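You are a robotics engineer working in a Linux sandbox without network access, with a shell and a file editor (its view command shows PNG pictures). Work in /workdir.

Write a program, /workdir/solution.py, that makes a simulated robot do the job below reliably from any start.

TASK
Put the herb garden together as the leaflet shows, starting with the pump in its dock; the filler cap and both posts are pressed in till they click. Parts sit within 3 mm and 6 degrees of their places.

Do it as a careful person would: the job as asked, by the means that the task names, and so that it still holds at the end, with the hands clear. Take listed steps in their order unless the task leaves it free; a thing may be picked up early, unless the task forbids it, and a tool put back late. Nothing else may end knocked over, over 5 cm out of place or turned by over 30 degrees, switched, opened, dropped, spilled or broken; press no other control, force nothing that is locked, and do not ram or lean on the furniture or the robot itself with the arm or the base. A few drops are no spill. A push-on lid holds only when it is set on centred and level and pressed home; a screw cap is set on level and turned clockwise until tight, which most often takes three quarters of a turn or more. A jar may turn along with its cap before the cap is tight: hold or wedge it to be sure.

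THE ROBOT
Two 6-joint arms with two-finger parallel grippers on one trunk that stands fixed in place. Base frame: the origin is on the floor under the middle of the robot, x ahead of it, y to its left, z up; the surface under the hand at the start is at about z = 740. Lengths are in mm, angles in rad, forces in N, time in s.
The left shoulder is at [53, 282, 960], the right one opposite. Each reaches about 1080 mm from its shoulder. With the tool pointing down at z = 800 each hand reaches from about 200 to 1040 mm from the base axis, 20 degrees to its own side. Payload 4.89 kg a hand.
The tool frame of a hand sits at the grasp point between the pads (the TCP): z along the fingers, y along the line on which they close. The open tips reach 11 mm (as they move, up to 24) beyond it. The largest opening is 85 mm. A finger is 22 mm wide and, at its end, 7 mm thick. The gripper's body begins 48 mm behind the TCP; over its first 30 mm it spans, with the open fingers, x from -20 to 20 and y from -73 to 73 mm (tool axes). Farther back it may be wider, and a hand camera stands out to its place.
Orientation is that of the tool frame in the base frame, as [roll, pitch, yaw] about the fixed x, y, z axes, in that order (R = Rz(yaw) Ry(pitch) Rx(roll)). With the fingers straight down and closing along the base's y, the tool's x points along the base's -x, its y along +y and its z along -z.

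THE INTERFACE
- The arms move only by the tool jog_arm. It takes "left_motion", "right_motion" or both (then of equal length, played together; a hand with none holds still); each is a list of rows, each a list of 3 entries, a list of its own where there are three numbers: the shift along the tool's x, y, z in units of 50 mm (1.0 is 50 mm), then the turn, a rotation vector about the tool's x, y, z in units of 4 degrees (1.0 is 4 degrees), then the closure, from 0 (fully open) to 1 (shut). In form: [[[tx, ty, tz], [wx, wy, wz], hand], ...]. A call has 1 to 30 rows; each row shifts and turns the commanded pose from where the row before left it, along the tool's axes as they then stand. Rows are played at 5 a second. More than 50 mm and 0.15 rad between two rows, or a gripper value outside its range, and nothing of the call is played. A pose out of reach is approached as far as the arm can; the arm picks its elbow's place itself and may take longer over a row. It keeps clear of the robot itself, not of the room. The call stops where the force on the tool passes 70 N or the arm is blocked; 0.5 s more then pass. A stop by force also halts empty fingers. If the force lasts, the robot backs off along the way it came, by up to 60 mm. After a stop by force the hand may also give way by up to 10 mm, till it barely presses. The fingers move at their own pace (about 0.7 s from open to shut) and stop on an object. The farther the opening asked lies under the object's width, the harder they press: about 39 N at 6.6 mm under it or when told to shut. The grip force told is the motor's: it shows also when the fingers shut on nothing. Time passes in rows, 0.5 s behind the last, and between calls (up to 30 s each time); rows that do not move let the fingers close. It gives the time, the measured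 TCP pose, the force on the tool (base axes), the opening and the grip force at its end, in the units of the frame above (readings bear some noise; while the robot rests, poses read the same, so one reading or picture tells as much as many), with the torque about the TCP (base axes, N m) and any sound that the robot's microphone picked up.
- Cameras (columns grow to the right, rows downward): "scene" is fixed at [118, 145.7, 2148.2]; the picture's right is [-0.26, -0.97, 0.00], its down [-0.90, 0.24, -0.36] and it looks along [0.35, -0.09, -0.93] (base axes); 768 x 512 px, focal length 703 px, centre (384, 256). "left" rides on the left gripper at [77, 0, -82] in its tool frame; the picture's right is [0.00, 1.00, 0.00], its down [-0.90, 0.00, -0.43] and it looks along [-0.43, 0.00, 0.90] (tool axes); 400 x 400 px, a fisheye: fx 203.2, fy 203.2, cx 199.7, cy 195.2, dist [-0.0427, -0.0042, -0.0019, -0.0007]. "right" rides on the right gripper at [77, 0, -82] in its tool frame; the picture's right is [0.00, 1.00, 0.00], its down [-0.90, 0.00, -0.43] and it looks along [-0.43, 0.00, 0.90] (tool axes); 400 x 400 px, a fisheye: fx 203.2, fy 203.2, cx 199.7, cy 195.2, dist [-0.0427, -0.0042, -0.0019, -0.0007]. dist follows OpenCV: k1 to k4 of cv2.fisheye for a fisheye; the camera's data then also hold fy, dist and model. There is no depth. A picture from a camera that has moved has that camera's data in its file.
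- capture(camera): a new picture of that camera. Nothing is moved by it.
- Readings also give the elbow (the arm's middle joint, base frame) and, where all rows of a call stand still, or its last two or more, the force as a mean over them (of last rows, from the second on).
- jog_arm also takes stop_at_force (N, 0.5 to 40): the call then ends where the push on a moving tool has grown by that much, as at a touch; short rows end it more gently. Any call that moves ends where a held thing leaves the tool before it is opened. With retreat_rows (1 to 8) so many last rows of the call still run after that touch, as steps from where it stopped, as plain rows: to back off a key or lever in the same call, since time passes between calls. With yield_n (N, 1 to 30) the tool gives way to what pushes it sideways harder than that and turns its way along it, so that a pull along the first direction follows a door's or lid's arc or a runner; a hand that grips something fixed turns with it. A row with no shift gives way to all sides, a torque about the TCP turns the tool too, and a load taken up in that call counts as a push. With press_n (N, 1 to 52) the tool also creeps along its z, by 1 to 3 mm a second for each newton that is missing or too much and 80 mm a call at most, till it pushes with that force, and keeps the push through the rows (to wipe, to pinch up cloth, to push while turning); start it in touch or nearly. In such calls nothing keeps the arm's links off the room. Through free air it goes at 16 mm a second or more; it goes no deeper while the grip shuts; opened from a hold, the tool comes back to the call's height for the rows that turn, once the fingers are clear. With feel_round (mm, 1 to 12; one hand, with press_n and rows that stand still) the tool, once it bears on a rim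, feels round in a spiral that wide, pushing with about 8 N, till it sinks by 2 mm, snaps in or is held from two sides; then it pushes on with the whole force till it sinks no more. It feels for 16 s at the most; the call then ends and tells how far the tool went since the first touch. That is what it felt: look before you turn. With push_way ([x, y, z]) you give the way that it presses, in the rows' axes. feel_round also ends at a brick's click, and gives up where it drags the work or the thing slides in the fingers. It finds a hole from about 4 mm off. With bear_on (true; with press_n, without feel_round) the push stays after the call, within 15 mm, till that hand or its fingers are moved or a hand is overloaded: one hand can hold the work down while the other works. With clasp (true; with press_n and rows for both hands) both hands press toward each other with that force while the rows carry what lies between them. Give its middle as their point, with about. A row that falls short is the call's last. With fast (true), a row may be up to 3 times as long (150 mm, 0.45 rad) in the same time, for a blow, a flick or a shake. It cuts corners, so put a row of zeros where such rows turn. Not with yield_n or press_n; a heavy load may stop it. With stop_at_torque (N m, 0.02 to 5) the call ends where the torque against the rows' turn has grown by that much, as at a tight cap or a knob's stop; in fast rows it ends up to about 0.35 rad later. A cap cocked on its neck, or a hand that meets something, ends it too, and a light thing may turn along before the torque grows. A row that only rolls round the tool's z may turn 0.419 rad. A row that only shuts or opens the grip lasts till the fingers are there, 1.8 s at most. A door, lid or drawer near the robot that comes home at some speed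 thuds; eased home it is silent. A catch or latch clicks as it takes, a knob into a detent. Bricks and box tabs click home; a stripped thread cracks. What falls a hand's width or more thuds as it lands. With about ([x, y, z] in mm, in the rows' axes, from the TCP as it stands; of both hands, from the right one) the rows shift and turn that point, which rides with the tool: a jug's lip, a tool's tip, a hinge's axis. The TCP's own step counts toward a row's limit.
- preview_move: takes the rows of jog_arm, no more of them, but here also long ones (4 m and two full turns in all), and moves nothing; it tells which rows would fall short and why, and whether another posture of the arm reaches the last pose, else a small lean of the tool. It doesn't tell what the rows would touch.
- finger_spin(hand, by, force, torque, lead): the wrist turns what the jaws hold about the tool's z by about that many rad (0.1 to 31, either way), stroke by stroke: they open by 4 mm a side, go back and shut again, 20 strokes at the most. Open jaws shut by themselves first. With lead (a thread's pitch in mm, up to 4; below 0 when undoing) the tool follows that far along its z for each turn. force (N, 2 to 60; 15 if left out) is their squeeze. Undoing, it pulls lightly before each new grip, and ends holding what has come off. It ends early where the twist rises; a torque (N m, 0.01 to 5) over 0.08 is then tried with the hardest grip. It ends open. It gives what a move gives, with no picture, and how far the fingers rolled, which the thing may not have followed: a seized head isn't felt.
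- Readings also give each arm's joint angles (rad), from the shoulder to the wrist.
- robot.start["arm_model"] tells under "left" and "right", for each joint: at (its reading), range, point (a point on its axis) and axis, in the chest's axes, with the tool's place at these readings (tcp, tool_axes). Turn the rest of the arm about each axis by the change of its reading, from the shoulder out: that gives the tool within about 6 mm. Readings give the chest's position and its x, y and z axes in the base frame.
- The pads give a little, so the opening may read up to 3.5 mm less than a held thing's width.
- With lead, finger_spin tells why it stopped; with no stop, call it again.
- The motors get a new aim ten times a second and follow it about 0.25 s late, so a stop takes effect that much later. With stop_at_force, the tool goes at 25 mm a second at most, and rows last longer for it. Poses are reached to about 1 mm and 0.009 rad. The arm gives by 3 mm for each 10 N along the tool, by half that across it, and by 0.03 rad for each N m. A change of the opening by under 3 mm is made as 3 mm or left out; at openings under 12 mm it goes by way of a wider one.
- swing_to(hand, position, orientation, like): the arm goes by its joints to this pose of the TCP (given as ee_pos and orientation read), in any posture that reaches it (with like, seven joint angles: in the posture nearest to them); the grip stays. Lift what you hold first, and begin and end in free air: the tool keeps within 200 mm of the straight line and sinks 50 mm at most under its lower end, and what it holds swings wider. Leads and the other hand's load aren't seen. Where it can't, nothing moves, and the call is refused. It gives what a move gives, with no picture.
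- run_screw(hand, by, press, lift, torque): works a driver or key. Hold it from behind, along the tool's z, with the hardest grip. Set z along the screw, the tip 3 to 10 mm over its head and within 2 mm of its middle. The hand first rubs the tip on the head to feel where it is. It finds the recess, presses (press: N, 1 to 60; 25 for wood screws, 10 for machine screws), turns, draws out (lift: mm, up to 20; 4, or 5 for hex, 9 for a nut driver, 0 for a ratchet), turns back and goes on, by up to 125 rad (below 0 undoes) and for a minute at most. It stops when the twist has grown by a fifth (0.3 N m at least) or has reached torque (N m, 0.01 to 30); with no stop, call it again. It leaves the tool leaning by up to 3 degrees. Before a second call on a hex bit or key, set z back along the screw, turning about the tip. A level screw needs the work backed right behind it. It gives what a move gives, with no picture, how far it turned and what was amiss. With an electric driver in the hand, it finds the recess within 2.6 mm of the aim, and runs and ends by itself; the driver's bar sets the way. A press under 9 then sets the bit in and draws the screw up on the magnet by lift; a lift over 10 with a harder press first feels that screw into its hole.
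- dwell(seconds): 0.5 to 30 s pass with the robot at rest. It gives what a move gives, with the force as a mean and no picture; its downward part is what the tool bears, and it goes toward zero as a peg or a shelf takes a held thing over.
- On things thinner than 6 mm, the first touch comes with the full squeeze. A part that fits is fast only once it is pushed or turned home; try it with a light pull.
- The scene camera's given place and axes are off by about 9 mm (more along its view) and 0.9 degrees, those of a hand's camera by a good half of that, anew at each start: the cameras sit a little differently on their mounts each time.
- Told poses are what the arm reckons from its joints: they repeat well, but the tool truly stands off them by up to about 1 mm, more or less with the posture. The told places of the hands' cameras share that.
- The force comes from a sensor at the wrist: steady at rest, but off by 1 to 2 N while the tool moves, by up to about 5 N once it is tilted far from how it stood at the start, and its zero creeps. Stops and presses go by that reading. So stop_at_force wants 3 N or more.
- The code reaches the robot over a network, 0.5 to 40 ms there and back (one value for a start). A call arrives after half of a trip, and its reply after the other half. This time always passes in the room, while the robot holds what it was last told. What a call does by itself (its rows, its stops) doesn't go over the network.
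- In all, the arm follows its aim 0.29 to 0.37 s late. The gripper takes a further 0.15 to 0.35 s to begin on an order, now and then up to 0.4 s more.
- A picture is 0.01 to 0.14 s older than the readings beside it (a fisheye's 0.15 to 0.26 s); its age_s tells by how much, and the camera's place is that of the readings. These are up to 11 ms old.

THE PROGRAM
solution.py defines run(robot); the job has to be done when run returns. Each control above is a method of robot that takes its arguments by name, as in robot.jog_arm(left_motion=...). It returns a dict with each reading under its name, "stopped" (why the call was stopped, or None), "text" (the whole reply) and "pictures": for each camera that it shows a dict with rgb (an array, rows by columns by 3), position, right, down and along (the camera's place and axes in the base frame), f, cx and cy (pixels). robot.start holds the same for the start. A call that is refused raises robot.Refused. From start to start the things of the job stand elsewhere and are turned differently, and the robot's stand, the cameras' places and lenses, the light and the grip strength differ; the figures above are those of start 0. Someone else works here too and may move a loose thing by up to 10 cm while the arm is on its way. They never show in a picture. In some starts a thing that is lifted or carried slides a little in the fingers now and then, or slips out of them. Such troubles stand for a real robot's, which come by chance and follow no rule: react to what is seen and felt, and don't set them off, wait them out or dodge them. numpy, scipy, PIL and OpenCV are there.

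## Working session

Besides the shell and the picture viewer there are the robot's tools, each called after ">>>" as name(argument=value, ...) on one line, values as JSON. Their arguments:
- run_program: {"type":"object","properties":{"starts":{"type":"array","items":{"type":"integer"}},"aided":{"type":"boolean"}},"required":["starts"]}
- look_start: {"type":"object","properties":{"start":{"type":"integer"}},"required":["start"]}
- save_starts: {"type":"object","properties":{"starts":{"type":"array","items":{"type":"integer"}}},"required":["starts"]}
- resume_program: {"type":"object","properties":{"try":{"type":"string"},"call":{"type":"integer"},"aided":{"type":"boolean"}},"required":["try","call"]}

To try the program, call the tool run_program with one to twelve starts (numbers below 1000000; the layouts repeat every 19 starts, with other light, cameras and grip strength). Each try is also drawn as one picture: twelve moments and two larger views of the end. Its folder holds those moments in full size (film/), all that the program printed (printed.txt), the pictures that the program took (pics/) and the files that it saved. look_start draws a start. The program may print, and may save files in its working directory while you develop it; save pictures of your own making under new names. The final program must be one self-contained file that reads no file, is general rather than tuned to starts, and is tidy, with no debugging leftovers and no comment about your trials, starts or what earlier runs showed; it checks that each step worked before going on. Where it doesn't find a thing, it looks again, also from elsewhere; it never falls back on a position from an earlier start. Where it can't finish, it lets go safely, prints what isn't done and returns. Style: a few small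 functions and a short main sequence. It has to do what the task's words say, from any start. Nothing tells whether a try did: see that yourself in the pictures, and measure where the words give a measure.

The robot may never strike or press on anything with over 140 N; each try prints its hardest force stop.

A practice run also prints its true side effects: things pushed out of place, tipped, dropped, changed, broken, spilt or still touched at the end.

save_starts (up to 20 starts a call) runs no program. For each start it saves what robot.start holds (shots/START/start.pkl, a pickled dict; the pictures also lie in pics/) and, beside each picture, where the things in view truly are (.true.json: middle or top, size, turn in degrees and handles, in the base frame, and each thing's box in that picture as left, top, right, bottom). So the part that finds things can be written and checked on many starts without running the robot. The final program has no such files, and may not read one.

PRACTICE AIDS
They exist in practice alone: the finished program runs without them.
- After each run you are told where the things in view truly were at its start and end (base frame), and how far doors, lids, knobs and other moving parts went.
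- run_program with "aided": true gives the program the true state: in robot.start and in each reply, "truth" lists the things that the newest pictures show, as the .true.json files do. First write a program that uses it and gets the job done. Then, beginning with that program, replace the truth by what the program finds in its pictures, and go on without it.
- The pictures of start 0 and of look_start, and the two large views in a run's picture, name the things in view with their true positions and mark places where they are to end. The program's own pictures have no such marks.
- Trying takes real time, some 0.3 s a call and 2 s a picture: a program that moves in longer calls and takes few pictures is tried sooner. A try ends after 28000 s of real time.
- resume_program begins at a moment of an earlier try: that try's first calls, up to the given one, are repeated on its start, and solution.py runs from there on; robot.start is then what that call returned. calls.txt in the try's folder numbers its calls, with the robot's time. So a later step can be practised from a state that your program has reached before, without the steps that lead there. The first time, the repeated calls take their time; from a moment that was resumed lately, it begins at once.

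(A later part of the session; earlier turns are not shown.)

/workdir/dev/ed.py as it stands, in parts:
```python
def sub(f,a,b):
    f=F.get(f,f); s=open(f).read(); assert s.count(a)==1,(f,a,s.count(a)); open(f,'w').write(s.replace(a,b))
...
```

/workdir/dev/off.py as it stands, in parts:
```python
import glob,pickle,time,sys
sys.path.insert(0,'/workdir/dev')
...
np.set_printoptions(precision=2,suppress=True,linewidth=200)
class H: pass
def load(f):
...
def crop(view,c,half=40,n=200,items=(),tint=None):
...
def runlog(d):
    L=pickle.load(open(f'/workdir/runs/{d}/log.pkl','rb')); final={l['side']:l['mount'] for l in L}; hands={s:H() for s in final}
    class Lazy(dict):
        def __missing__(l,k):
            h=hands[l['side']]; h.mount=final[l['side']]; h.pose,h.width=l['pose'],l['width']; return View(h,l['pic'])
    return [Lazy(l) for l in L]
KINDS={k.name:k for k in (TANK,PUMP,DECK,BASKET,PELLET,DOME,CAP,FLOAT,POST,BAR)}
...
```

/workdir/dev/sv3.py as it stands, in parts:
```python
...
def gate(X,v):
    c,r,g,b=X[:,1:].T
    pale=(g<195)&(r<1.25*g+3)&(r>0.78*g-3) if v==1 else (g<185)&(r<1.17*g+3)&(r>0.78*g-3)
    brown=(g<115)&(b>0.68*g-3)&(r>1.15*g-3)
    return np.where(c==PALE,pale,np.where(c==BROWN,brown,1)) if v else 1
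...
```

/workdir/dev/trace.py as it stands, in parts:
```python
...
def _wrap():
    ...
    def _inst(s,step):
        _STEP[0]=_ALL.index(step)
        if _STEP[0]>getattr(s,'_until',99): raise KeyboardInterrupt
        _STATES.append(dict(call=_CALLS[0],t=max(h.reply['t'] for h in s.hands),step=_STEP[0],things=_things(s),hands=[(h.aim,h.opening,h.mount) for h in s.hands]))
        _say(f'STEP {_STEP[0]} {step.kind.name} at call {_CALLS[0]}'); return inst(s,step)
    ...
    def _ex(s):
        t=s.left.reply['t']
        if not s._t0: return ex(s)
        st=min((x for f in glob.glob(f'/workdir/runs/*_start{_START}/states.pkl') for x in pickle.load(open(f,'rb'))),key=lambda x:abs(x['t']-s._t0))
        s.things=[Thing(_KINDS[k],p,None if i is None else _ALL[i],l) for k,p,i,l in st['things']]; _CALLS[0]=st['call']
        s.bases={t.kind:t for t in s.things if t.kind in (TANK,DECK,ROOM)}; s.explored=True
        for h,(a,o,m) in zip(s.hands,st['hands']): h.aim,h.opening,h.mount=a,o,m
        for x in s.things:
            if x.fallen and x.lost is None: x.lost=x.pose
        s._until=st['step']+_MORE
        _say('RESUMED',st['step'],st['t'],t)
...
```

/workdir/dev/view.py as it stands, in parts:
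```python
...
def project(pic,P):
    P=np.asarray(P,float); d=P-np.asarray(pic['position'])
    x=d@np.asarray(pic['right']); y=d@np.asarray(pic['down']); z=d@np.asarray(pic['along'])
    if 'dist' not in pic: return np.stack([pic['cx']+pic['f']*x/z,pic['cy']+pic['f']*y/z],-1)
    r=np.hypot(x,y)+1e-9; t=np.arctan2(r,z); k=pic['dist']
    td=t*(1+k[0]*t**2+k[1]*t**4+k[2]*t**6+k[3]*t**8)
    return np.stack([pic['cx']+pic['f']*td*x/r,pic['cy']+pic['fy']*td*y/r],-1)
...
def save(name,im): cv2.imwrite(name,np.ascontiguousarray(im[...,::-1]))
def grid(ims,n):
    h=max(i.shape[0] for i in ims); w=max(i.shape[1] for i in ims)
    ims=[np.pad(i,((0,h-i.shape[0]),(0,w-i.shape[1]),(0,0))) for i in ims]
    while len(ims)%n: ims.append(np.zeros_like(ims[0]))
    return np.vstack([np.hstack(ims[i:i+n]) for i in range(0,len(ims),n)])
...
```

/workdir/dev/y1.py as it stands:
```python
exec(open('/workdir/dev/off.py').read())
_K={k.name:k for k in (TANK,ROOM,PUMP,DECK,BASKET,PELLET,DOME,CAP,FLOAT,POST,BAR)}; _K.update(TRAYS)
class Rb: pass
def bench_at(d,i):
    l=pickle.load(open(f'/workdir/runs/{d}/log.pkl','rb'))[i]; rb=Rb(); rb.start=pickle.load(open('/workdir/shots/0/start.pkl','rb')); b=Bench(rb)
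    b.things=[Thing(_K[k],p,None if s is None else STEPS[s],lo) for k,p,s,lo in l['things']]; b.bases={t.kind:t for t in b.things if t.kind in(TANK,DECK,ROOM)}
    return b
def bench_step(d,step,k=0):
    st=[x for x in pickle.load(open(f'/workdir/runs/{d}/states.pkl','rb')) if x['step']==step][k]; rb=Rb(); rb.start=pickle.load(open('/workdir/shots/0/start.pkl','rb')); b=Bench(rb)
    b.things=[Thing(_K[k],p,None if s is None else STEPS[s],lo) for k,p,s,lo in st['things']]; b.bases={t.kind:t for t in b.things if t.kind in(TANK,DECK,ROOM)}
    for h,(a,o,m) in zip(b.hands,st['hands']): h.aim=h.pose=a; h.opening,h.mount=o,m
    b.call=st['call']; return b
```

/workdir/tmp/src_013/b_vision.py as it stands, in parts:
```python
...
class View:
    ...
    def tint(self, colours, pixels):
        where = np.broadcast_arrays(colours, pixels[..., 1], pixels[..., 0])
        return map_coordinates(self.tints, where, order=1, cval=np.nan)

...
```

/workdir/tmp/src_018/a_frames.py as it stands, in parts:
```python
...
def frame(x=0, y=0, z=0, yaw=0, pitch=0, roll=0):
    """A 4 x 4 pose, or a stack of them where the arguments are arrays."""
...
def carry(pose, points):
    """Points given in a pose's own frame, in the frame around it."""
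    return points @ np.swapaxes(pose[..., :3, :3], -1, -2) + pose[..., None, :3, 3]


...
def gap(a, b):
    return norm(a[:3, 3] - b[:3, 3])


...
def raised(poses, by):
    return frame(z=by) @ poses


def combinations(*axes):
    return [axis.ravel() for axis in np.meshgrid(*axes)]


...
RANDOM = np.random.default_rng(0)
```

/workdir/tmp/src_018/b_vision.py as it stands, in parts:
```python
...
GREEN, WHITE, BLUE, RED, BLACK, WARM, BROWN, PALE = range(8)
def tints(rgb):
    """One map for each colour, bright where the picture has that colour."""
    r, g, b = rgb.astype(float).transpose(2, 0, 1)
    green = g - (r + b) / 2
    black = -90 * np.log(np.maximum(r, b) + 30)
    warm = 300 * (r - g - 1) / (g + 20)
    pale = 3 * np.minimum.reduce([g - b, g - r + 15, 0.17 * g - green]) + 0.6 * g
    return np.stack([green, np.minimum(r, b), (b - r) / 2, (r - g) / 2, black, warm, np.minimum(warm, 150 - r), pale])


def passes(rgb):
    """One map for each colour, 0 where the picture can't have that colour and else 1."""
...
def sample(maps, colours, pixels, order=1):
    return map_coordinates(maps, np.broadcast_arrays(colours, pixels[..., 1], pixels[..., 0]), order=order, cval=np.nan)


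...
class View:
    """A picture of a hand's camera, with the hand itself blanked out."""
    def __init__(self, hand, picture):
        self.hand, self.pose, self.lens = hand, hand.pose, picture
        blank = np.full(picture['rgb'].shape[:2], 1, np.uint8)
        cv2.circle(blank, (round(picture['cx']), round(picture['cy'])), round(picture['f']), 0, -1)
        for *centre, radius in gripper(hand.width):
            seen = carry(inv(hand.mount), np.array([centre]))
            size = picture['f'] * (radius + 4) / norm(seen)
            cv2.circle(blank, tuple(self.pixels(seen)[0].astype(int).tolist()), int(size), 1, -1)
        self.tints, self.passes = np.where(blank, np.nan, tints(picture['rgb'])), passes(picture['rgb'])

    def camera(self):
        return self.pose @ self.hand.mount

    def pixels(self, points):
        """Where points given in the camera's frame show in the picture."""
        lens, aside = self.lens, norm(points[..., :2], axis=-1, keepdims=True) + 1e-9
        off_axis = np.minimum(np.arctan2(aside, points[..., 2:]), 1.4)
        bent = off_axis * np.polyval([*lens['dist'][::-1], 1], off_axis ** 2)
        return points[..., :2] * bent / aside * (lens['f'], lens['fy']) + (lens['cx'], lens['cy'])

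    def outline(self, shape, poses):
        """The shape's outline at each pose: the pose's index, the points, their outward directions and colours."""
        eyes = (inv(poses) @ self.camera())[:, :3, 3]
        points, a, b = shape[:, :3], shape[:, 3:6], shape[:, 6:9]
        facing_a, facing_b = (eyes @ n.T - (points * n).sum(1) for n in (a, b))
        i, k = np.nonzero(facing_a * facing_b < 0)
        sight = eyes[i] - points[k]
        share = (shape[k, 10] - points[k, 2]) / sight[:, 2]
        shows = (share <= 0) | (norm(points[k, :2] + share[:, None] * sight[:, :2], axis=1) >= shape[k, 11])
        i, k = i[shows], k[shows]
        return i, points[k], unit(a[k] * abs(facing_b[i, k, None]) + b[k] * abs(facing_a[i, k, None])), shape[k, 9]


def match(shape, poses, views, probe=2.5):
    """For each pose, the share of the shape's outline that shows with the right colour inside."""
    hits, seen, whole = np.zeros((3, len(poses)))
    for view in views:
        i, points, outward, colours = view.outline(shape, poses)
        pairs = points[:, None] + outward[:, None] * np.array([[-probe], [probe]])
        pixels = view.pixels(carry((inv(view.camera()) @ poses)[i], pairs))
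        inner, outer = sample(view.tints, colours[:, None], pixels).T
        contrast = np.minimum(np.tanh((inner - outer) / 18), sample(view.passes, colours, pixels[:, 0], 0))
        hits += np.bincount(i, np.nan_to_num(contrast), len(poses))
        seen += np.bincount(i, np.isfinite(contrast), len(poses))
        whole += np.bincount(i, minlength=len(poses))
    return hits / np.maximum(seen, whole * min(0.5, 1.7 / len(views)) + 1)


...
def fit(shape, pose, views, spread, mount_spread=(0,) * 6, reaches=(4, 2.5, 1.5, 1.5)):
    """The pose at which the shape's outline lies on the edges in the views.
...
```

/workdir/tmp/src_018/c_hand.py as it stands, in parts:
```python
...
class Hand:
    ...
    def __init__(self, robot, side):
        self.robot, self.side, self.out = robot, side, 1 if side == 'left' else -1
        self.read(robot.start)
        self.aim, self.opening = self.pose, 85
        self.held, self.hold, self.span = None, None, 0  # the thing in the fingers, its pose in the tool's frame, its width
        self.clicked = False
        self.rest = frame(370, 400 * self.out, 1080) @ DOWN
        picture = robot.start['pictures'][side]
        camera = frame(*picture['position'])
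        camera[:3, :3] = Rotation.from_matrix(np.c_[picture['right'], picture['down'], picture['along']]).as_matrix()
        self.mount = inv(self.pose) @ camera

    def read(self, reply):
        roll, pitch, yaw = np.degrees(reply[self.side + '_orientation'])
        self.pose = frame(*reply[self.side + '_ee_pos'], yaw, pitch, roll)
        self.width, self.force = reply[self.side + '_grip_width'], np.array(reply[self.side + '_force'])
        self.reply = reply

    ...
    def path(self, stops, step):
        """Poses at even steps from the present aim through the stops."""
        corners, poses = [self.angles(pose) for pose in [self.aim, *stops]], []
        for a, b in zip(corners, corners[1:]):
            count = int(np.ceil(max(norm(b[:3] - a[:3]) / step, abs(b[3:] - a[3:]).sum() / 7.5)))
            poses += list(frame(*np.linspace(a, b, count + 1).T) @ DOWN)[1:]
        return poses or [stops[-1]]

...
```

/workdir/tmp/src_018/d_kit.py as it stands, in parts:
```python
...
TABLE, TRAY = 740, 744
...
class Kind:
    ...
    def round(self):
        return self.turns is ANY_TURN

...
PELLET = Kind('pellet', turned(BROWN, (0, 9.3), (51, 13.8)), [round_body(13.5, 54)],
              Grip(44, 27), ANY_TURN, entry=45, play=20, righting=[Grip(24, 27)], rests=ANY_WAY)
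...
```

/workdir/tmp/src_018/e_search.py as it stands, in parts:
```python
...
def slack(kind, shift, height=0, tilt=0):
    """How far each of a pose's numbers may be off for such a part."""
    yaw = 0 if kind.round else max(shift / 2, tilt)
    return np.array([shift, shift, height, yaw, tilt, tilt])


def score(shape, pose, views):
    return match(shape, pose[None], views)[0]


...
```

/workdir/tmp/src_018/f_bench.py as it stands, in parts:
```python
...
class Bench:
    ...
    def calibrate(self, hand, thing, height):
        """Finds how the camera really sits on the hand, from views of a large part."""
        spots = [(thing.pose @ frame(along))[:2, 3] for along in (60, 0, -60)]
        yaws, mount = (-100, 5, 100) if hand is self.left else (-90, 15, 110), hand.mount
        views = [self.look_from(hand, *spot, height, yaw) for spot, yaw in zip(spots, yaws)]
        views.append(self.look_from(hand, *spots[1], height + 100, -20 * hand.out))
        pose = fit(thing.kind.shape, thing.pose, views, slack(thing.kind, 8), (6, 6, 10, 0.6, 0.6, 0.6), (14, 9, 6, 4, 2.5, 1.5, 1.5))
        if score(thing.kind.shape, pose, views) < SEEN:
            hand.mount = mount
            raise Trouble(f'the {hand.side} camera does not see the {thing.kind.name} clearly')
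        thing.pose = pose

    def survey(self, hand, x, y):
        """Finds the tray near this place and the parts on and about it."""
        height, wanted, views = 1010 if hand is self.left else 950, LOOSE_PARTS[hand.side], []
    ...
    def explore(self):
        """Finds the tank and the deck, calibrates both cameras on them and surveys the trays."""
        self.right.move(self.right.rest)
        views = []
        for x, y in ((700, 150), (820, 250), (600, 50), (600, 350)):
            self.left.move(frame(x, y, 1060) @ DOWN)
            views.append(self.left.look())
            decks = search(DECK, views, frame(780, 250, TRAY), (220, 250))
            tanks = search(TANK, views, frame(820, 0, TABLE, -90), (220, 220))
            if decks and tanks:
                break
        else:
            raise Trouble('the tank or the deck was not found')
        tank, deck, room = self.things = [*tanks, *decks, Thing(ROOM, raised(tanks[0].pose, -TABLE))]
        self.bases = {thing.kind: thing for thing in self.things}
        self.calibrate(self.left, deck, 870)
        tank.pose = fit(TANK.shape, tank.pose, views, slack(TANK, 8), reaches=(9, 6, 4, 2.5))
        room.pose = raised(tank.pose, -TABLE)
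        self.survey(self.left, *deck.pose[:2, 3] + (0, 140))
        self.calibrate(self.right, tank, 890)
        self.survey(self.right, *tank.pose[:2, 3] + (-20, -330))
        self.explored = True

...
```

```bash
cd /workdir
python - <<'Q'
exec(open('dev/off.py').read())
import os
print(sorted(set(f.split('_')[1] for f in os.listdir('runs/018_start205/pics'))), len([f for f in os.listdir('runs/018_start205/pics') if 'scene' in f]))
a=cv2.imread('runs/018_start205/film/00_0s.png'); b=cv2.imread('runs/018_start205/film/11_2521s.png'); print(a.shape)
s=cv2.imread('runs/018_start205/pics/000_scene.png'); print(s.shape)
cv2.imwrite('/tmp/b.png',np.hstack([cv2.resize(x[40:400,120:540],None,fx=1.7,fy=1.7,interpolation=cv2.INTER_CUBIC) for x in (s,b)]))
ims=[]
L=runlog('018_start205')
for i,l in enumerate(L):
    if l.get('confirm') and l['confirm'][0]=='pellet' and l['confirm'][1] and l['confirm'][3][1,3]<-480:
        for j in (i,i+1,i+4,i+5,i+6) if not ims else (i,):
            v=L[j]['view']; ims+= [crop(v,(837,-496,767),50,160),crop(v,(837,-496,767),50,160,tint=(BROWN,2,60))]
L=runlog('018_start190')
for i,l in enumerate(L):
    if l.get('confirm') and l['confirm'][0]=='pellet' and l['confirm'][1] and l['confirm'][3][0,3]<600:
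        for j in (i-3,i-2,i):
            v=L[j]['view']; ims+= [crop(v,(597,-336,771),50,160),crop(v,(597,-336,771),50,160,tint=(BROWN,2,60))]
            px=v.pixels(carry(inv(v.camera()),np.array([[597,-336,795.],[597,-336,760]]))).round().astype(int); print([v.lens['rgb'][y,x] for x,y in px])
save('/tmp/a.png',grid(ims,6))
Q
```

```text
['left.json', 'left.png', 'right.json', 'right.png', 'scene.json', 'scene.png'] 2
(400, 640, 3)
(512, 768, 3)
[array([32, 31, 29], dtype=uint8), array([70, 65, 59], dtype=uint8)]
[array([53, 50, 48], dtype=uint8), array([92, 80, 71], dtype=uint8)]
[array([18, 18, 17], dtype=uint8), array([18, 18, 17], dtype=uint8)]
```

View /tmp/a.png

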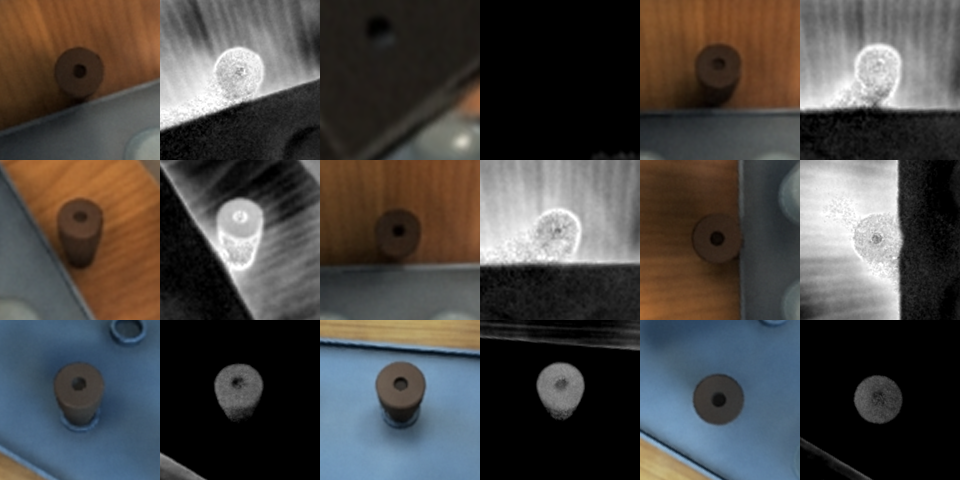

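View /tmp/b.png

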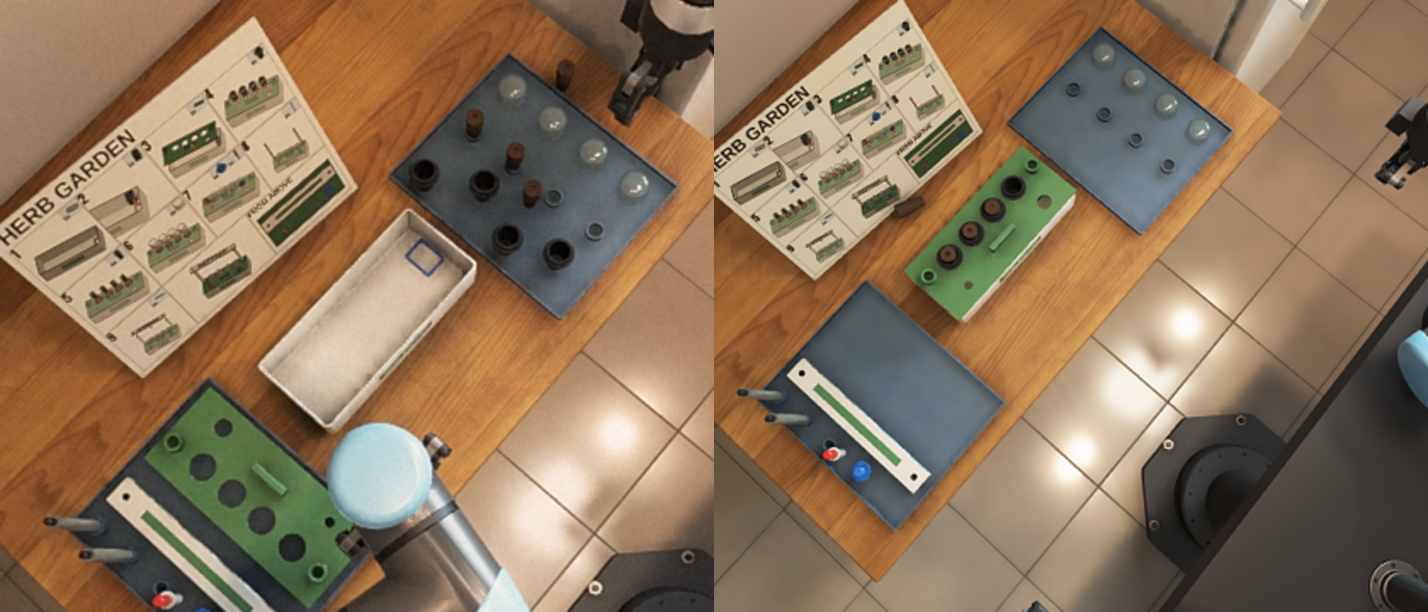

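```bash
cd /workdir && cat > dev/c1.py <<'Q'
exec(open('/workdir/dev/off.py').read())
import os
def col(v,P):
    px=v.pixels(carry(inv(v.camera()),P)).round().astype(int); ok=(px>0).all(1)&(px<399).all(1); px=px[ok]
    px=px[np.isfinite(v.tints[0][px[:,1],px[:,0]])]
    return v.lens['rgb'][px[:,1],px[:,0]].astype(float)
rat=lambda c:np.array([c[0]/c[1],c[2]/c[1],c[1]])
seen=set()
for d in sorted(os.listdir('runs'))[::-1]:
    s=d.split('start')[1]
    if s in seen or int(d[:3])<13 or not os.path.exists(f'runs/{d}/log.pkl'): continue
    L=runlog(d)
    if len(L)<40: continue
    seen.add(s)
    tank=[p for k,p,*_ in L[25]['things'] if k=='tank'][0]
    G=carry(tank,np.c_[np.array(combinations(np.linspace(-100,80,12),np.linspace(-40,40,6))).T,[7]*72])
    out=f'{d:14}'
    cal=[l for l in L[:25] if 'calibrate' in l['name'] and l['side']=='right']
    T=np.array([rat(np.median(col(l['view'],G),0)) for l in cal]); out+=f' tank {np.median(T,0)} sd{T.std(0)[:2]}'
    P=[]
    for l in L:
        if l.get('confirm') and l['confirm'][0]=='pellet' and l['confirm'][1] and 'take' in l['name'] and l['confirm'][3][2,2]>.99:
            a=np.radians(np.arange(0,360,20)); P.append(rat(np.median(col(l['view'],carry(l['confirm'][3],np.c_[9*np.cos(a),9*np.sin(a),54+0*a])),0)))
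    W=carry(tank,np.c_[np.array(combinations(np.linspace(-100,80,12),np.linspace(-130,-90,4))).T,[0]*48])
    Wd=np.median([rat(np.median(c,0)) for l in cal for c in [col(l['view'],W)] if len(c)],0)
    t=np.median(T,0)*(1,1,0)+(0,0,1)
    if P: out+=f' pel {np.median(P,0)} -> {(np.median(P,0)/t)[:2]} wood {Wd} -> {(Wd/t)[:2]}'
    print(out)
Q
OMP_NUM_THREADS=1 python dev/c1.py 2>&1 | grep -v Warn
```

```text
  return _methods._mean(a, axis=axis, dtype=dtype,
  ret = ret.dtype.type(ret / rcount)
  ret = _var(a, axis=axis, dtype=dtype, out=out, ddof=ddof,
  arrmean = um.true_divide(arrmean, div, out=arrmean,
  ret = ret.dtype.type(ret / rcount)
018_start208   tank [  1.05   0.95 190.5 ] sd[0.13 0.1 ] pel [ 1.4   0.79 44.25] -> [1.33 0.83] wood [  1.41   0.61 138.  ] -> [1.34 0.64]
018_start207   tank [  0.93   0.8  163.25] sd[0.15 0.13] pel [ 1.44  0.78 46.5 ] -> [1.54 0.97] wood [  1.43   0.59 138.25] -> [1.53 0.74]
018_start205   tank [  1.08   0.88 189.  ] sd[0.01 0.  ] pel [ 1.44  0.71 47.25] -> [1.34 0.81] wood [  1.41   0.56 133.  ] -> [1.31 0.64]
018_start203   tank [  1.1    0.89 204.  ] sd[0.01 0.01] pel [ 1.44  0.73 46.5 ] -> [1.31 0.82] wood [  1.49   0.59 128.  ] -> [1.36 0.67]
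018_start200   tank [  1.07   0.92 234.75] sd[0.02 0.02] pel [ 1.45  0.74 58.5 ] -> [1.35 0.81] wood [  1.43   0.59 163.  ] -> [1.33 0.64]
018_start198   tank [  1.11   0.93 172.5 ] sd[0.18 0.13] pel [ 1.46  0.79 44.  ] -> [1.32 0.86] wood [  1.49   0.61 130.5 ] -> [1.34 0.65]
018_start193   tank [  1.01   0.91 206.5 ] sd[0.1  0.09] pel [ 1.34  0.74 50.75] -> [1.32 0.81] wood [  1.37   0.59 140.  ] -> [1.35 0.64]
018_start190   tank [  0.89   1.03 205.5 ] sd[0.   0.01] pel [ 1.16  0.88 55.  ] -> [1.3  0.85] wood [  1.19   0.65 142.75] -> [1.34 0.63]
Traceback (most recent call last):
  File "/workdir/dev/c1.py", line 19, in <module>
    T=np.array([rat(np.median(col(l['view'],G),0)) for l in cal]); out+=f' tank {np.median(T,0)} sd{T.std(0)[:2]}'
                                                                                                    ~~~~~~~~^^^^
IndexError: invalid index to scalar variable.
```

```bash
cd /workdir && sed -i "s/cal=\[l for l in L\[:25\] if 'calibrate' in l\['name'\] and l\['side'\]=='right'\]/cal=[l for l in L[:25] if 'calibrate' in l['name'] and l['side']=='right' and l['step'] is None]\n    if not cal: continue\n    out+=f\" L{rat(np.median(np.vstack([col(l['view'],G) for l in L[:2] if l['name'].endswith('explore')]),0))}\"/; s/ sd{T.std(0)\[:2\]}//" dev/c1.py && OMP_NUM_THREADS=1 python -W ignore dev/c1.py 2>&1 | sed 's/  */ /g'
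```

```text
018_start208 L[ 1.07 0.93 226. ] tank [ 1.05 0.95 194. ] pel [ 1.4 0.79 44.25] -> [1.33 0.83] wood [ 1.42 0.61 138. ] -> [1.35 0.64]
018_start207 L[ 1. 0.97 254. ] tank [ 1.06 0.92 210.5 ] pel [ 1.44 0.78 46.5 ] -> [1.36 0.85] wood [ 1.43 0.6 138.5 ] -> [1.35 0.65]
018_start205 L[ 1.05 0.9 223.5 ] tank [ 1.08 0.88 189. ] pel [ 1.44 0.71 47.25] -> [1.34 0.81] wood [ 1.41 0.56 133. ] -> [1.31 0.64]
018_start203 L[ 1.03 0.92 224. ] tank [ 1.1 0.89 204. ] pel [ 1.44 0.73 46.5 ] -> [1.31 0.82] wood [ 1.49 0.59 128. ] -> [1.36 0.67]
018_start200 L[ 1.03 0.94 245. ] tank [ 1.07 0.92 234.75] pel [ 1.45 0.74 58.5 ] -> [1.35 0.81] wood [ 1.43 0.59 163. ] -> [1.33 0.64]
018_start198 L[ 1.05 0.94 208.5 ] tank [ 1.12 0.93 183.5 ] pel [ 1.46 0.79 44. ] -> [1.3 0.85] wood [ 1.5 0.61 130.75] -> [1.34 0.65]
018_start193 L[ 1.02 0.91 229. ] tank [ 1.02 0.92 211.5 ] pel [ 1.34 0.74 50.75] -> [1.32 0.81] wood [ 1.37 0.59 138. ] -> [1.35 0.64]
018_start190 L[ 1.02 0.94 247. ] tank [ 0.89 1.03 205.5 ] pel [ 1.16 0.88 55. ] -> [1.3 0.85] wood [ 1.19 0.65 142.75] -> [1.34 0.63]
016_start53 L[ 1.01 0.95 243. ] tank [ 1.12 0.88 226.75] pel [ 1.62 0.68 62.5 ] -> [1.45 0.77] wood [ 1.44 0.54 167.25] -> [1.28 0.61]
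016_start48 L[ 1.03 0.94 233. ] tank [ 1.06 0.88 209.5 ] pel [ 1.38 0.76 51. ] -> [1.3 0.87] wood [ 1.38 0.56 143.75] -> [1.3 0.63]
016_start46 L[ 1. 0.95 205.5 ] tank [ 1.04 0.91 208.25] pel [ 1.4 0.74 50.75] -> [1.34 0.82] wood [ 1.43 0.59 130.75] -> [1.37 0.65]
016_start42 L[ 1.07 0.93 235.5 ] tank [ 1.06 0.93 221.25] pel [ 1.45 0.74 65. ] -> [1.37 0.8 ] wood [ 1.35 0.57 160.5 ] -> [1.28 0.62]
016_start41 L[ 1. 0.92 210. ] tank [ 1.07 0.87 185.25] pel [ 1.43 0.71 45. ] -> [1.33 0.82] wood [ 1.46 0.55 111.5 ] -> [1.37 0.64]
016_start38 L[ 1. 0.96 238. ] tank [ 1.09 0.91 211.75] pel [ 1.47 0.75 58.5 ] -> [1.35 0.82] wood [ 1.47 0.58 142.25] -> [1.35 0.65]
015_start7 L[ 1. 1. 255.] tank [ 1.04 0.93 214. ] pel [ 1.47 0.71 64.25] -> [1.42 0.77] wood [ 1.31 0.58 155. ] -> [1.26 0.62]
015_start6 L[ 1.05 0.94 238. ] tank [ 1.01 0.9 170.75] pel [ 1.26 0.8 48.25] -> [1.26 0.89] wood [ 1.36 0.57 122.25] -> [1.35 0.63]
015_start5 L[ 1.02 0.95 229.5 ] tank [ 1.13 0.89 210.5 ] pel [ 1.51 0.77 62.5 ] -> [1.34 0.87] wood [ 1.47 0.56 152.5 ] -> [1.3 0.63]
015_start2 L[ 1.01 0.94 251. ] tank [ 1.12 0.89 205.25] pel [ 1.51 0.72 52. ] -> [1.35 0.81] wood [ 1.5 0.56 142. ] -> [1.33 0.63]
015_start12 L[ 1.09 0.93 209. ] tank [ 1.05 0.9 237.25] pel [ 1.4 0.78 73. ] -> [1.33 0.86] wood [ 1.38 0.57 170.25] -> [1.31 0.63]
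014_start9 L[ 0.99 0.97 246. ] tank [ 1.04 0.93 224.5 ] pel [ 1.34 0.78 55.75] -> [1.29 0.85] wood [ 1.31 0.6 172.75] -> [1.27 0.65]
014_start0 L[ 1.02 0.94 210. ] tank [ 1.03 0.94 215.75] pel [ 1.42 0.77 72.25] -> [1.37 0.82] wood [ 1.27 0.59 174. ] -> [1.23 0.63]
013_start3 L[ 1.03 0.97 214.5 ] tank [ 1.01 0.98 250. ] pel [ 1.41 0.77 74.5 ] -> [1.4 0.79] wood [ 1.27 0.61 190. ] -> [1.26 0.62]
```

```bash
cd /workdir && cat dev/z2.py dev/z3.py; python - <<'Q'
exec(open('dev/off.py').read())
L=runlog('018_start205')
ii=[i for i,l in enumerate(L) if l.get('confirm') and l['confirm'][0]=='pellet' and l['confirm'][1] and l['confirm'][3][1,3]<-480]; print(ii)
for j in (ii[0],ii[0]+6,ii[1]):
    im=cv2.GaussianBlur(crop(L[j]['view'],(837,-496,767),50,100),(0,0),1.5)
    print(j); 
    for y in (35,45,55,62): print(' '.join('%d,%d,%d'%tuple(im[y,x]) for x in range(20,80,6)))
Q
```

```text
# z2.py [kind] : repeats the logged finds of fallen or far-moved parts offline (wide stages only) and says whether the true place is among the hits
exec(open('/workdir/dev/y1.py').read())
import re
want=sys.argv[1].split(','); 
for d in sys.argv[2:]:
    L=runlog(d); i=0
    while i<len(L):
        l=L[i]
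        if not l['name'].startswith(('find/look_around','examine/look_around')): i+=1; continue
        ids=[j for j in range(i,min(i+3,len(L))) if L[j]['name']==l['name']]; i+=len(ids)
        lost=[(k,p,lo) for k,p,s,lo in l['things'] if lo is not None]
        if not lost or len(ids)<3 or lost[0][0][:4] not in want: continue
        k,p,lo=lost[0]; kind=_K[k]; close=l['name'].startswith('examine'); b=bench_at(d,ids[0]); vs=[L[j]['view'] for j in ids]
        if close: near=b.things.pop().pose
        known=[middle(kind,t.pose) for t in b.obstacles() if t.kind is kind]
        T=[t for j in ids for t in L[j]['truth'] or [] if t['name']==NM.get(k) and all(norm(np.array(t['centre'])-c)>8 for c in known)]
        if not T: continue
        t=T[0]; c=np.array(t['centre'])
        if t['tilt']<10 and norm(c-middle(kind,p))<20: continue
        if close and norm(middle(kind,near)-c)>25: continue
        dist=np.mean([norm(v.camera()[:3,3]-c) for v in vs]); span=55 if dist<330 else 140; o=b.obstacles(); t0=time.time()
        seeds=np.vstack([[near],scatter(kind,near,6,o,6000)]) if close else scatter(kind,lo,span,o,60000)
        val,q=hunt(kind,seeds,[],vs,o)
        print(d[-7:],ids[0],k[:6],'close' if close else f'wide{span} off{norm((c-middle(kind,lo))[:2]):.0f}',c,t['tilt'],'->',round(val,2),'none' if q is None else f'err {norm(middle(kind,q)-c):.0f} tilt {angle(q[:3,2],UP):.0f} az {np.degrees(np.arctan2(q[1,2],q[0,2])):.0f}',round(time.time()-t0),flush=True)
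# z3.py RUN... : repeats the logged surveys offline and compares with the truth
exec(open('/workdir/dev/y1.py').read())
for d in sys.argv[1:]:
    L=runlog(d); out=''
    for side in ('left','right'):
        ids=[i for i,l in enumerate(L) if 'survey' in l['name'] and l['side']==side]; b=bench_at(d,ids[0]); h=getattr(b,side); vs=iter([L[i]['view'] for i in ids+ids]); used=[]
        def look(*a): used.append(next(vs)); return used[-1]
        b.look_from=look; n=len(b.things); base=b.bases[DECK if side=='left' else TANK].pose[:2,3]+((0,140) if side=='left' else (-20,-330)); b.survey(h,*base)
        T=[t for i in ids for t in L[i]['truth'] or []]; out+=f' | {side[0]} {len(ids)}/{len(used)}:'
        for t in b.things[n:]:
            if t.kind.name=='tray': continue
            c=[norm(np.array(x['centre'])-middle(t.kind,t.pose)) for x in T if x['name']==NM.get(t.kind.name)]
            s=score(t.kind.shape,t.pose,used)
            if t.lost is not None: out+=f' {t.kind.name[:2]}LOST'
            elif s<.66 or c and min(c)>3: out+=f' {t.kind.name[:2]}{s:.2f}'+(f'e{min(c):.0f}' if c else '')
    print(d,out,flush=True)
[69, 86]
69
91,58,31 91,60,32 97,63,33 61,40,24 52,36,24 57,39,27 59,40,28 79,50,30 102,62,36 107,66,40
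76,51,27 70,47,25 62,42,23 46,33,24 42,29,20 20,12,7 56,39,27 62,42,28 101,64,38 102,65,40
67,45,24 59,39,21 54,37,19 39,26,15 44,32,23 49,34,24 52,37,25 75,50,33 83,55,35 84,60,45
54,36,19 43,27,12 40,25,11 33,20,9 21,12,6 21,13,9 55,46,40 78,74,69 83,83,82 79,81,80
75
74,49,27 72,48,26 71,47,25 57,39,24 40,28,19 40,27,19 47,31,19 88,55,32 91,55,30 92,57,32
64,43,23 58,39,20 55,38,21 41,30,22 35,25,18 14,7,5 45,31,22 64,41,25 94,58,33 96,59,34
48,32,17 44,30,15 41,27,13 37,25,16 48,33,23 47,32,22 46,32,22 80,52,33 88,55,33 90,56,34
33,22,11 31,21,11 30,20,11 24,15,7 23,14,8 38,26,18 60,42,30 74,53,37 78,55,39 78,54,38
86
54,36,19 52,34,18 51,34,17 50,32,17 50,34,22 51,35,24 55,38,25 55,51,47 50,52,52 52,57,58
62,41,21 59,38,19 46,30,16 48,33,24 39,26,18 33,22,14 53,37,26 50,40,33 49,52,52 54,58,59
72,48,28 68,45,26 58,39,23 50,36,25 51,36,26 49,36,26 54,39,28 45,36,31 50,52,53 54,58,59
94,62,37 90,60,35 82,55,32 60,40,23 51,36,25 52,37,27 40,28,18 37,35,33 48,51,52 56,60,61
```

```bash
cd /workdir && cat > dev/c2.py <<'Q'
exec(open('/workdir/dev/off.py').read())
exec(open('/workdir/dev/c1.py').read().split("seen=set()")[0].split("import os")[1])
import os
seen=set(); R=[]
for d in sorted(os.listdir('runs'))[::-1]:
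    s=d.split('start')[1]
    if s in seen or int(d[:3])<13 or not os.path.exists(f'runs/{d}/log.pkl'): continue
    L=runlog(d)
    if len(L)<40 or L[0]['step'] is not None or 'explore' not in L[0]['name']: continue
    seen.add(s)
    k=[l for l in L if 'survey' in l['name'] and l['side']=='right'][0]
    tank=[p for k,p,*_ in k['things'] if k=='tank'][0]
    G=carry(tank,np.c_[np.array(combinations(np.linspace(-145,95,25),np.linspace(-58,58,12))).T,[7]*300])
    W=carry(tank,np.c_[np.array(combinations(np.linspace(-100,80,12),np.linspace(-150,-100,4))).T,[0]*48])
    for side in 'left','right':
        vs=[l['view'] for l in L[:25] if l['side']==side and l['step'] is None and (l['name'].endswith('explore') if side=='left' else 'calibrate' in l['name'])]
        C=np.vstack([col(v,G) for v in vs]); w=rat(np.median(np.vstack([col(v,W) for v in vs]),0))
        a=rat(np.median(C,0)); b=rat(np.median(C[C[:,1]<=np.percentile(C[:,1],30)],0)); c=C[C.max(1)<250]; u=rat(np.median(c,0))
        R.append(np.r_[side=='left',w[:2],(w/a)[:2],(w/b)[:2],(w/u)[:2],b,len(c)/len(C)])
R=np.array(R)
for s in 0,1: r=R[R[:,0]==s][:,1:]; print(s,len(r),'\n',r.mean(0),'\n',r.std(0).round(3)*10,'\n',r.min(0),'\n',r.max(0))
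Q
OMP_NUM_THREADS=1 python -W ignore dev/c2.py
```

```text
0 23 
 [  1.38   0.58   1.3    0.64   1.26   0.67   1.3    0.64   1.1    0.87 123.7    0.89] 
 [  0.82   0.22   0.41   0.12   0.52   0.13   0.46   0.11   0.59   0.37 168.92   1.6 ] 
 [ 1.17  0.54  1.23  0.62  1.16  0.65  1.2   0.62  0.93  0.81 92.    0.48] 
 [  1.49   0.64   1.37   0.66   1.35   0.69   1.37   0.68   1.22   0.99 151.     1.  ]
1 23 
 [  1.35   0.58   1.3    0.62   1.28   0.64   1.29   0.63   1.05   0.9  197.26   0.81] 
 [  0.65   0.23   0.55   0.23   0.51   0.25   0.71   0.4    0.3    0.4  201.56   2.58] 
 [  1.2    0.54   1.2    0.58   1.2    0.58   1.05   0.58   1.     0.77 163.5    0.08] 
 [  1.44   0.64   1.4    0.66   1.36   0.7    1.4    0.8    1.12   1.   253.     1.  ]
```

```bash
cd /workdir && cat dev/ed.py && python - <<'Q'
exec(open('dev/ed.py').read())
sub('v','''    r, g, b = rgb.astype(float).transpose(2, 0, 1)
    green =''','''    r, g, b = rgb
    green =''')
sub('v','''    r, g, b = rgb.astype(float).transpose(2, 0, 1)
    maps =''','''    r, g, b = rgb
    maps =''')
sub('v','''        self.tints, self.passes = np.where(blank, np.nan, tints(picture['rgb'])), passes(picture['rgb'])
''','''        self.rgb = np.where(blank, np.nan, (picture['rgb'] * hand.gains).transpose(2, 0, 1))
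        self.tints, self.passes = tints(self.rgb), passes(self.rgb)
''')
sub('v','''    def outline(self, shape, poses):''','''    def project(self, points):
        return self.pixels(carry(inv(self.camera()), points))

    def outline(self, shape, poses):''')
sub('v','''def match(shape''','''def balance(views, points):
    """The gains of red, green and blue that make the white thing at these points look the same in any light."""
    colours = [sample(view.rgb, np.arange(3)[:, None], view.project(points)) for view in views]
    colour = np.nanmedian(np.hstack(colours), axis=1) / views[0].hand.gains
    return np.nan_to_num(colour[1] / colour * (1.04, 1, 0.93), nan=1)


def match(shape''')
sub('h','''        self.mount = inv(self.pose) @ camera
''','''        self.mount, self.gains = inv(self.pose) @ camera, np.ones(3)
''')
sub('k','''PINS = ''','''TANK_FLOOR = np.c_[np.transpose(combinations(np.linspace(-145, 95, 25), np.linspace(-58, 58, 12))), [7] * 300]
PINS = ''')
sub('b','''        thing.pose = pose

    def survey''','''        thing.pose = pose
        return views

    def survey''')
sub('b','''        room.pose = raised(tank.pose, -TABLE)
''','''        room.pose = raised(tank.pose, -TABLE)
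        self.left.gains = balance(views, carry(tank.pose, TANK_FLOOR))
''')
sub('b','''        self.calibrate(self.right, tank, 890)
''','''        self.right.gains = balance(self.calibrate(self.right, tank, 890), carry(tank.pose, TANK_FLOOR))
''')
s=open('dev/off.py').read()
s=s.replace("class H: pass","class H: gains=np.ones(3)")
s=s.replace("    return [Lazy(l) for l in L]","""    L=[Lazy(l) for l in L]
    src=L
    if not L[0]['name'].endswith('explore'):
        f=[g for g in sorted(glob.glob('/workdir/runs/*_start'+d.split('start')[1])) if os.path.exists(g+'/log.pkl')]
        for g in f[::-1]:
            src=[Lazy(l) for l in pickle.load(open(g+'/log.pkl','rb'))[:25]]
            if src and src[0]['name'].endswith('explore'): break
        for s in 'left','right': hands.setdefault(s,H()); final.setdefault(s,[l for l in src if l['side']==s][-1]['mount'])
    k=[l for l in src if 'survey' in l['name'] and l['side']=='right']
    if k and WB:
        tank=[p for n,p,*_ in k[0]['things'] if n=='tank'][0]
        for side in hands:
            hands[side].gains=balance([l['view'] for l in src[:25] if l['side']==side and l['step'] is None and (l['name'].endswith('explore') if side=='left' else 'calibrate' in l['name'])],carry(tank,TANK_FLOOR))
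    return L""").replace("import glob,pickle,time,sys","import glob,pickle,time,sys,os\nWB=True")
open('dev/off.py','w').write(s)
sub('t',"hands=[(h.aim,h.opening,h.mount) for h in s.hands]))","hands=[(h.aim,h.opening,h.mount) for h in s.hands],gains=[h.gains for h in s.hands]))")
sub('t',"        for x in s.things:\n            if x.fallen","        for h,g in zip(s.hands,st.get('gains',[])): h.gains=g\n        for x in s.things:\n            if x.fallen")
Q
cat > dev/c3.py <<'Q'
# benchmark of tints on pellets: scores at the true pose, and fit errors, on tray / table / elsewhere
exec(open('/workdir/dev/off.py').read())
C=[]
for d in sorted(os.listdir('runs')):
    if int(d[:3]) not in (13,14,15,16,18) or not os.path.exists(f'runs/{d}/log.pkl'): continue
    L=runlog(d)
    if not L or not L[0]['name'].endswith('explore'): continue
    sv=[l for l in L if 'survey' in l['name'] and l['side']=='right']
    if not sv: continue
    T={tuple(t['centre']) for l in sv for t in l['truth'] or [] if t['name']=='peat pellet'}
    for c in T:
        table=c[2]<769
        if not table and RANDOM.random()<.6 and not d.endswith('190'): continue
        p=frame(c[0],c[1],c[2]-27)
        close=[l for l in L if l['side']=='right' and ('take/locate' in l['name'] or 'examine' in l['name']) and any(norm(np.array(t['centre'])-c)<2 for t in l['truth'] or []) and norm(l['view'].camera()[:3,3]-c)<230]
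        close=[l for l in close if norm(l['view'].project(np.array([c]))[0]-200)<130][:4]
        pack=lambda ls:[(l['pic'],l['pose'],l['width'],l['view'].hand.mount,l['view'].hand.gains) for l in ls]
        C.append((d,table,p,pack(sv[:3]),pack(close)))
pickle.dump(C,open('/tmp/pel.pkl','wb')); print(len(C),sum(c[1] for c in C))
Q
OMP_NUM_THREADS=1 python -W ignore dev/c3.py
```

```text
def sub(f,a,b):
    f=F.get(f,f); s=open(f).read(); assert s.count(a)==1,(f,a,s.count(a)); open(f,'w').write(s.replace(a,b))
def between(f,a,b,new):
    f=F.get(f,f); s=open(f).read(); i=s.index(a); j=s.index(b,i) if b else len(s); open(f,'w').write(s[:i]+new+s[j:])
F=dict(a='src/a_frames.py',v='src/b_vision.py',h='src/c_hand.py',k='src/d_kit.py',p='src/e_plan.py',s='src/e_search.py',b='src/f_bench.py',t='dev/trace.py')
62 5
```

```bash
cd /workdir && cat > dev/c4.py <<'Q'
exec(open('/workdir/dev/off.py').read())
C=pickle.load(open('/tmp/pel.pkl','rb'))
def views(ls,wb):
    out=[]
    for pic,pose,w,m,g in ls:
        h=H(); h.pose,h.width,h.mount,h.gains=pose,w,m,g if wb else np.ones(3); out.append(View(h,pic))
    return out
t0,p0=tints,passes
def variant(tint,gate):
    global tints,passes
    def tints(rgb):
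        m=t0(rgb)
        if tint: m[BROWN]=tint(*rgb)
        return m
    def passes(rgb):
        m=p0(rgb)
        if gate: m[BROWN]=gate(*rgb)
        return m
warm=lambda r,g:300*(r-g-1)/(g+20)
G1=lambda r,g,b:(g<120)&(b>.62*g-3)&(r>1.15*g-4)
VS={'old':(0,None,None),'wb':(1,None,None),
'b1':(1,lambda r,g,b:np.minimum.reduce([warm(r,g),150-r,500*(b-.5*g)/(g+20)]),None),
'b1g':(1,lambda r,g,b:np.minimum.reduce([warm(r,g),150-r,500*(b-.5*g)/(g+20)]),G1),
'b2':(1,lambda r,g,b:np.minimum.reduce([warm(r,g),150-r,600*(b-.55*g+2)/(g+20)]),None),
'b3':(1,lambda r,g,b:np.minimum(warm(r,g),90-.6*r+300*(b-.6*g)/(g+20)),None),
'b4':(1,lambda r,g,b:np.minimum(warm(r,g),80-.7*r+400*(b-.55*g)/(g+20)),None),
'b5':(1,lambda r,g,b:np.minimum(warm(r,g),85-.7*r+5*(b-.55*g)),None),
}
for name in sys.argv[1:] or VS:
    wb,t,g=VS[name]; variant(t,g); R=[]; F=[]; last=None
    for d,table,p,sv,cl in C:
        vs=views(sv,wb); q=fit(PELLET.shape,p,vs,slack(PELLET,2)); row=[table,score(PELLET.shape,q,vs),gap(p,q)]
        for v in views(cl,wb):
            q=fit(PELLET.shape,frame(1,1)@p,[v],slack(PELLET,2)); R.append(row+[score(PELLET.shape,q,[v]),gap(p,q)])
    R=np.array(R)
    print(name,*[f"| {'table' if t else 'tray'} wide {np.percentile(r[:,1],[0,10,50])} e{r[:,2].max():.1f} close {np.percentile(r[:,3],[0,10,50])} e{r[:,4].mean():.2f}/{r[:,4].max():.1f}" for t in (0,1) for r in [R[R[:,0]==t]]],flush=True)
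Q
OMP_NUM_THREADS=1 python -W ignore dev/c4.py
```

```text
old | tray wide [0.36 0.65 0.92] e2.7 close [0.   0.74 0.99] e1.52/9.3 | table wide [0.63 0.69 0.74] e0.8 close [-0.33  0.08  0.71] e0.84/1.9
wb | tray wide [0.7  0.84 0.93] e2.3 close [0.   0.79 0.99] e1.50/9.5 | table wide [0.61 0.64 0.68] e0.8 close [-0.32 -0.    0.66] e0.94/2.1
b1 | tray wide [0.7  0.84 0.93] e2.3 close [-0.    0.79  0.99] e1.47/8.7 | table wide [0.23 0.32 0.42] e0.9 close [0.5  0.51 0.81] e0.78/1.5
b1g | tray wide [0.7  0.84 0.93] e2.3 close [-0.    0.79  0.99] e1.47/8.7 | table wide [0.21 0.31 0.41] e0.9 close [0.5  0.51 0.81] e0.78/1.5
b2 | tray wide [0.7  0.84 0.93] e2.3 close [0.   0.79 0.99] e1.46/8.7 | table wide [0.36 0.52 0.56] e0.9 close [0.59 0.63 0.83] e0.83/1.6
b3 | tray wide [0.79 0.84 0.94] e1.8 close [0.   0.77 0.99] e1.40/9.1 | table wide [0.68 0.68 0.74] e1.4 close [0.54 0.59 0.81] e0.68/1.4
b4 | tray wide [0.79 0.84 0.94] e1.8 close [0.   0.77 0.99] e1.39/8.9 | table wide [0.6  0.66 0.72] e2.2 close [0.62 0.64 0.81] e0.67/1.3
b5 | tray wide [0.79 0.83 0.94] e1.8 close [0.   0.78 0.99] e1.45/9.0 | table wide [0.55 0.55 0.69] e2.5 close [0.53 0.59 0.76] e0.67/1.3
```

```bash
cd /workdir && python - <<'Q'
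exec(open('dev/ed.py').read())
sub('v','''    pale = 3''','''    brown = np.minimum(warm, 85 - 0.65 * r + 350 * (b - 0.57 * g) / (g + 20))  # darker and duller than wood
    pale = 3''')
sub('v','warm, np.minimum(warm, 150 - r), pale','warm, brown, pale')
Q
OMP_NUM_THREADS=1 python -W ignore dev/c4.py wb; OMP_NUM_THREADS=1 timeout 500 python -W ignore dev/z2.py pell 018_start205 018_start203 016_start53 016_start42 2>&1 | head -50
```

```text
wb | tray wide [0.79 0.84 0.94] e1.8 close [0.   0.77 0.99] e1.39/9.1 | table wide [0.64 0.66 0.73] e2.1 close [0.58 0.61 0.81] e0.64/1.3
tart205 90 pellet wide55 off161 [956.  43. 752.] 84 -> 0.76 err 169 tilt 164 az -156 12
tart205 96 pellet wide140 off161 [956.  43. 752.] 84 -> 0.84 err 380 tilt 143 az -68 11
tart205 102 pellet wide140 off161 [956.  43. 752.] 84 -> 0.84 err 176 tilt 172 az 145 11
tart205 111 pellet wide55 off126 [956.  43. 752.] 84 -> 0.36 err 119 tilt 180 az 97 11
tart205 117 pellet wide140 off126 [956.  43. 752.] 84 -> 0.39 err 475 tilt 33 az 99 11
tart205 130 pellet wide55 off138 [956.  43. 752.] 84 -> 0.55 err 171 tilt 164 az -140 11
tart205 136 pellet wide140 off138 [956.  43. 752.] 84 -> 0.48 err 178 tilt 23 az 82 11
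tart205 146 pellet wide55 off139 [956.  43. 752.] 84 -> 0.56 err 187 tilt 169 az -130 12
tart205 156 pellet wide55 off141 [956.  43. 752.] 84 -> 0.54 err 171 tilt 166 az -149 12
tart205 162 pellet wide140 off141 [956.  43. 752.] 84 -> 0.43 err 177 tilt 168 az -78 11
tart205 168 pellet wide140 off141 [956.  43. 752.] 84 -> 0.5 err 400 tilt 131 az 93 10
tart205 178 pellet wide55 off133 [956.  43. 752.] 84 -> 0.84 err 192 tilt 180 az -45 13
tart205 187 pellet wide55 off138 [956.  43. 752.] 84 -> 0.6 err 174 tilt 162 az -96 12
tart205 193 pellet wide140 off138 [956.  43. 752.] 84 -> 0.57 err 182 tilt 144 az -36 10
tart205 199 pellet wide140 off138 [956.  43. 752.] 84 -> 0.39 err 385 tilt 55 az 171 10
tart205 208 pellet wide55 off133 [956.  43. 752.] 84 -> 0.64 err 188 tilt 169 az 174 13
tart205 218 pellet wide55 off158 [956.  43. 752.] 84 -> 0.58 err 169 tilt 164 az -145 12
tart205 224 pellet wide140 off158 [956.  43. 752.] 84 -> 0.49 err 171 tilt 164 az 109 12
tart205 230 pellet wide140 off158 [956.  43. 752.] 84 -> 0.56 err 176 tilt 180 az -162 12
tart203 60 pellet wide55 off66 [ 791. -289.  756.] 84 -> 0.98 err 2 tilt 81 az -92 11
tart203 63 pellet close [ 791. -289.  756.] 84 -> 0.94 err 2 tilt 88 az -92 6
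```

```bash
cd /workdir && cat runs/018_start205/pics/000_scene.json; python - <<'Q'
import pickle,numpy as np
s=pickle.load(open('shots/0/start.pkl','rb')); print({k:(v.shape if hasattr(v,'shape') else v) for k,v in s['pictures']['scene'].items()})
Q
ls shots/0 shots/0/pics; python -c "
import json;d=json.load(open('/workdir/shots/0/pics/'+[f for f in __import__('os').listdir('/workdir/shots/0/pics') if 'scene.true' in f][0]));print([t['name'] for t in (d if isinstance(d,list) else d.get('things',[]))])"
```

```text
{"position": [513.9, 158.6, 1914.6], "right": [-0.7527, -0.6584, 0.0], "down": [-0.6409, 0.7327, -0.229], "along": [0.1508, -0.1724, -0.9734], "f": 499.2, "cx": 384.0, "cy": 256.0, "age_s": 0.03}{'position': (3,), 'right': (3,), 'down': (3,), 'along': (3,), 'f': 703.4, 'cx': 384.0, 'cy': 256.0, 'age_s': 0.045, 'rgb': (512, 768, 3)}
shots/0:
pics
start.pkl

shots/0/pics:
000_left.json
000_left.png
000_left.true.json
000_right.json
000_right.png
000_right.true.json
000_scene.json
000_scene.png
000_scene.true.json
['water pump', 'grow deck', 'grow basket', 'peat pellet', 'sprout dome', 'grow basket', 'peat pellet', 'sprout dome', 'grow basket', 'peat pellet', 'sprout dome', 'grow basket', 'peat pellet', 'sprout dome', 'float stick', 'light bar']
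```

```bash
cd /workdir
cat > dev/l1.py <<'Q'
exec(open('/workdir/dev/off.py').read())
ims=[]
for d in ['018_start205','018_start193','018_start200']:
    L=runlog(d); k=[l for l in L if 'survey' in l['name'] and l['side']=='right'][0]; tank=[p for n,p,*_ in k['things'] if n=='tank'][0]
    for i in [0]+[i for i,l in enumerate(L[:25]) if 'calibrate' in l['name'] and l['side']=='right' and l['step'] is None][1::2]:
        v=L[i]['view']; im=v.lens['rgb'].copy()
        for y in (160,):
            for u in v.project(carry(tank,np.c_[np.linspace(-215,215,30),[y]*30,[0]*30])): cv2.circle(im,tuple(u.round().astype(int).tolist()),1,(255,0,255),-1)
        ims.append(im[::-1,::-1])
save('/tmp/a.png',grid(ims,3))
Q
python -W ignore dev/l1.py
```

```text
(no output)
```

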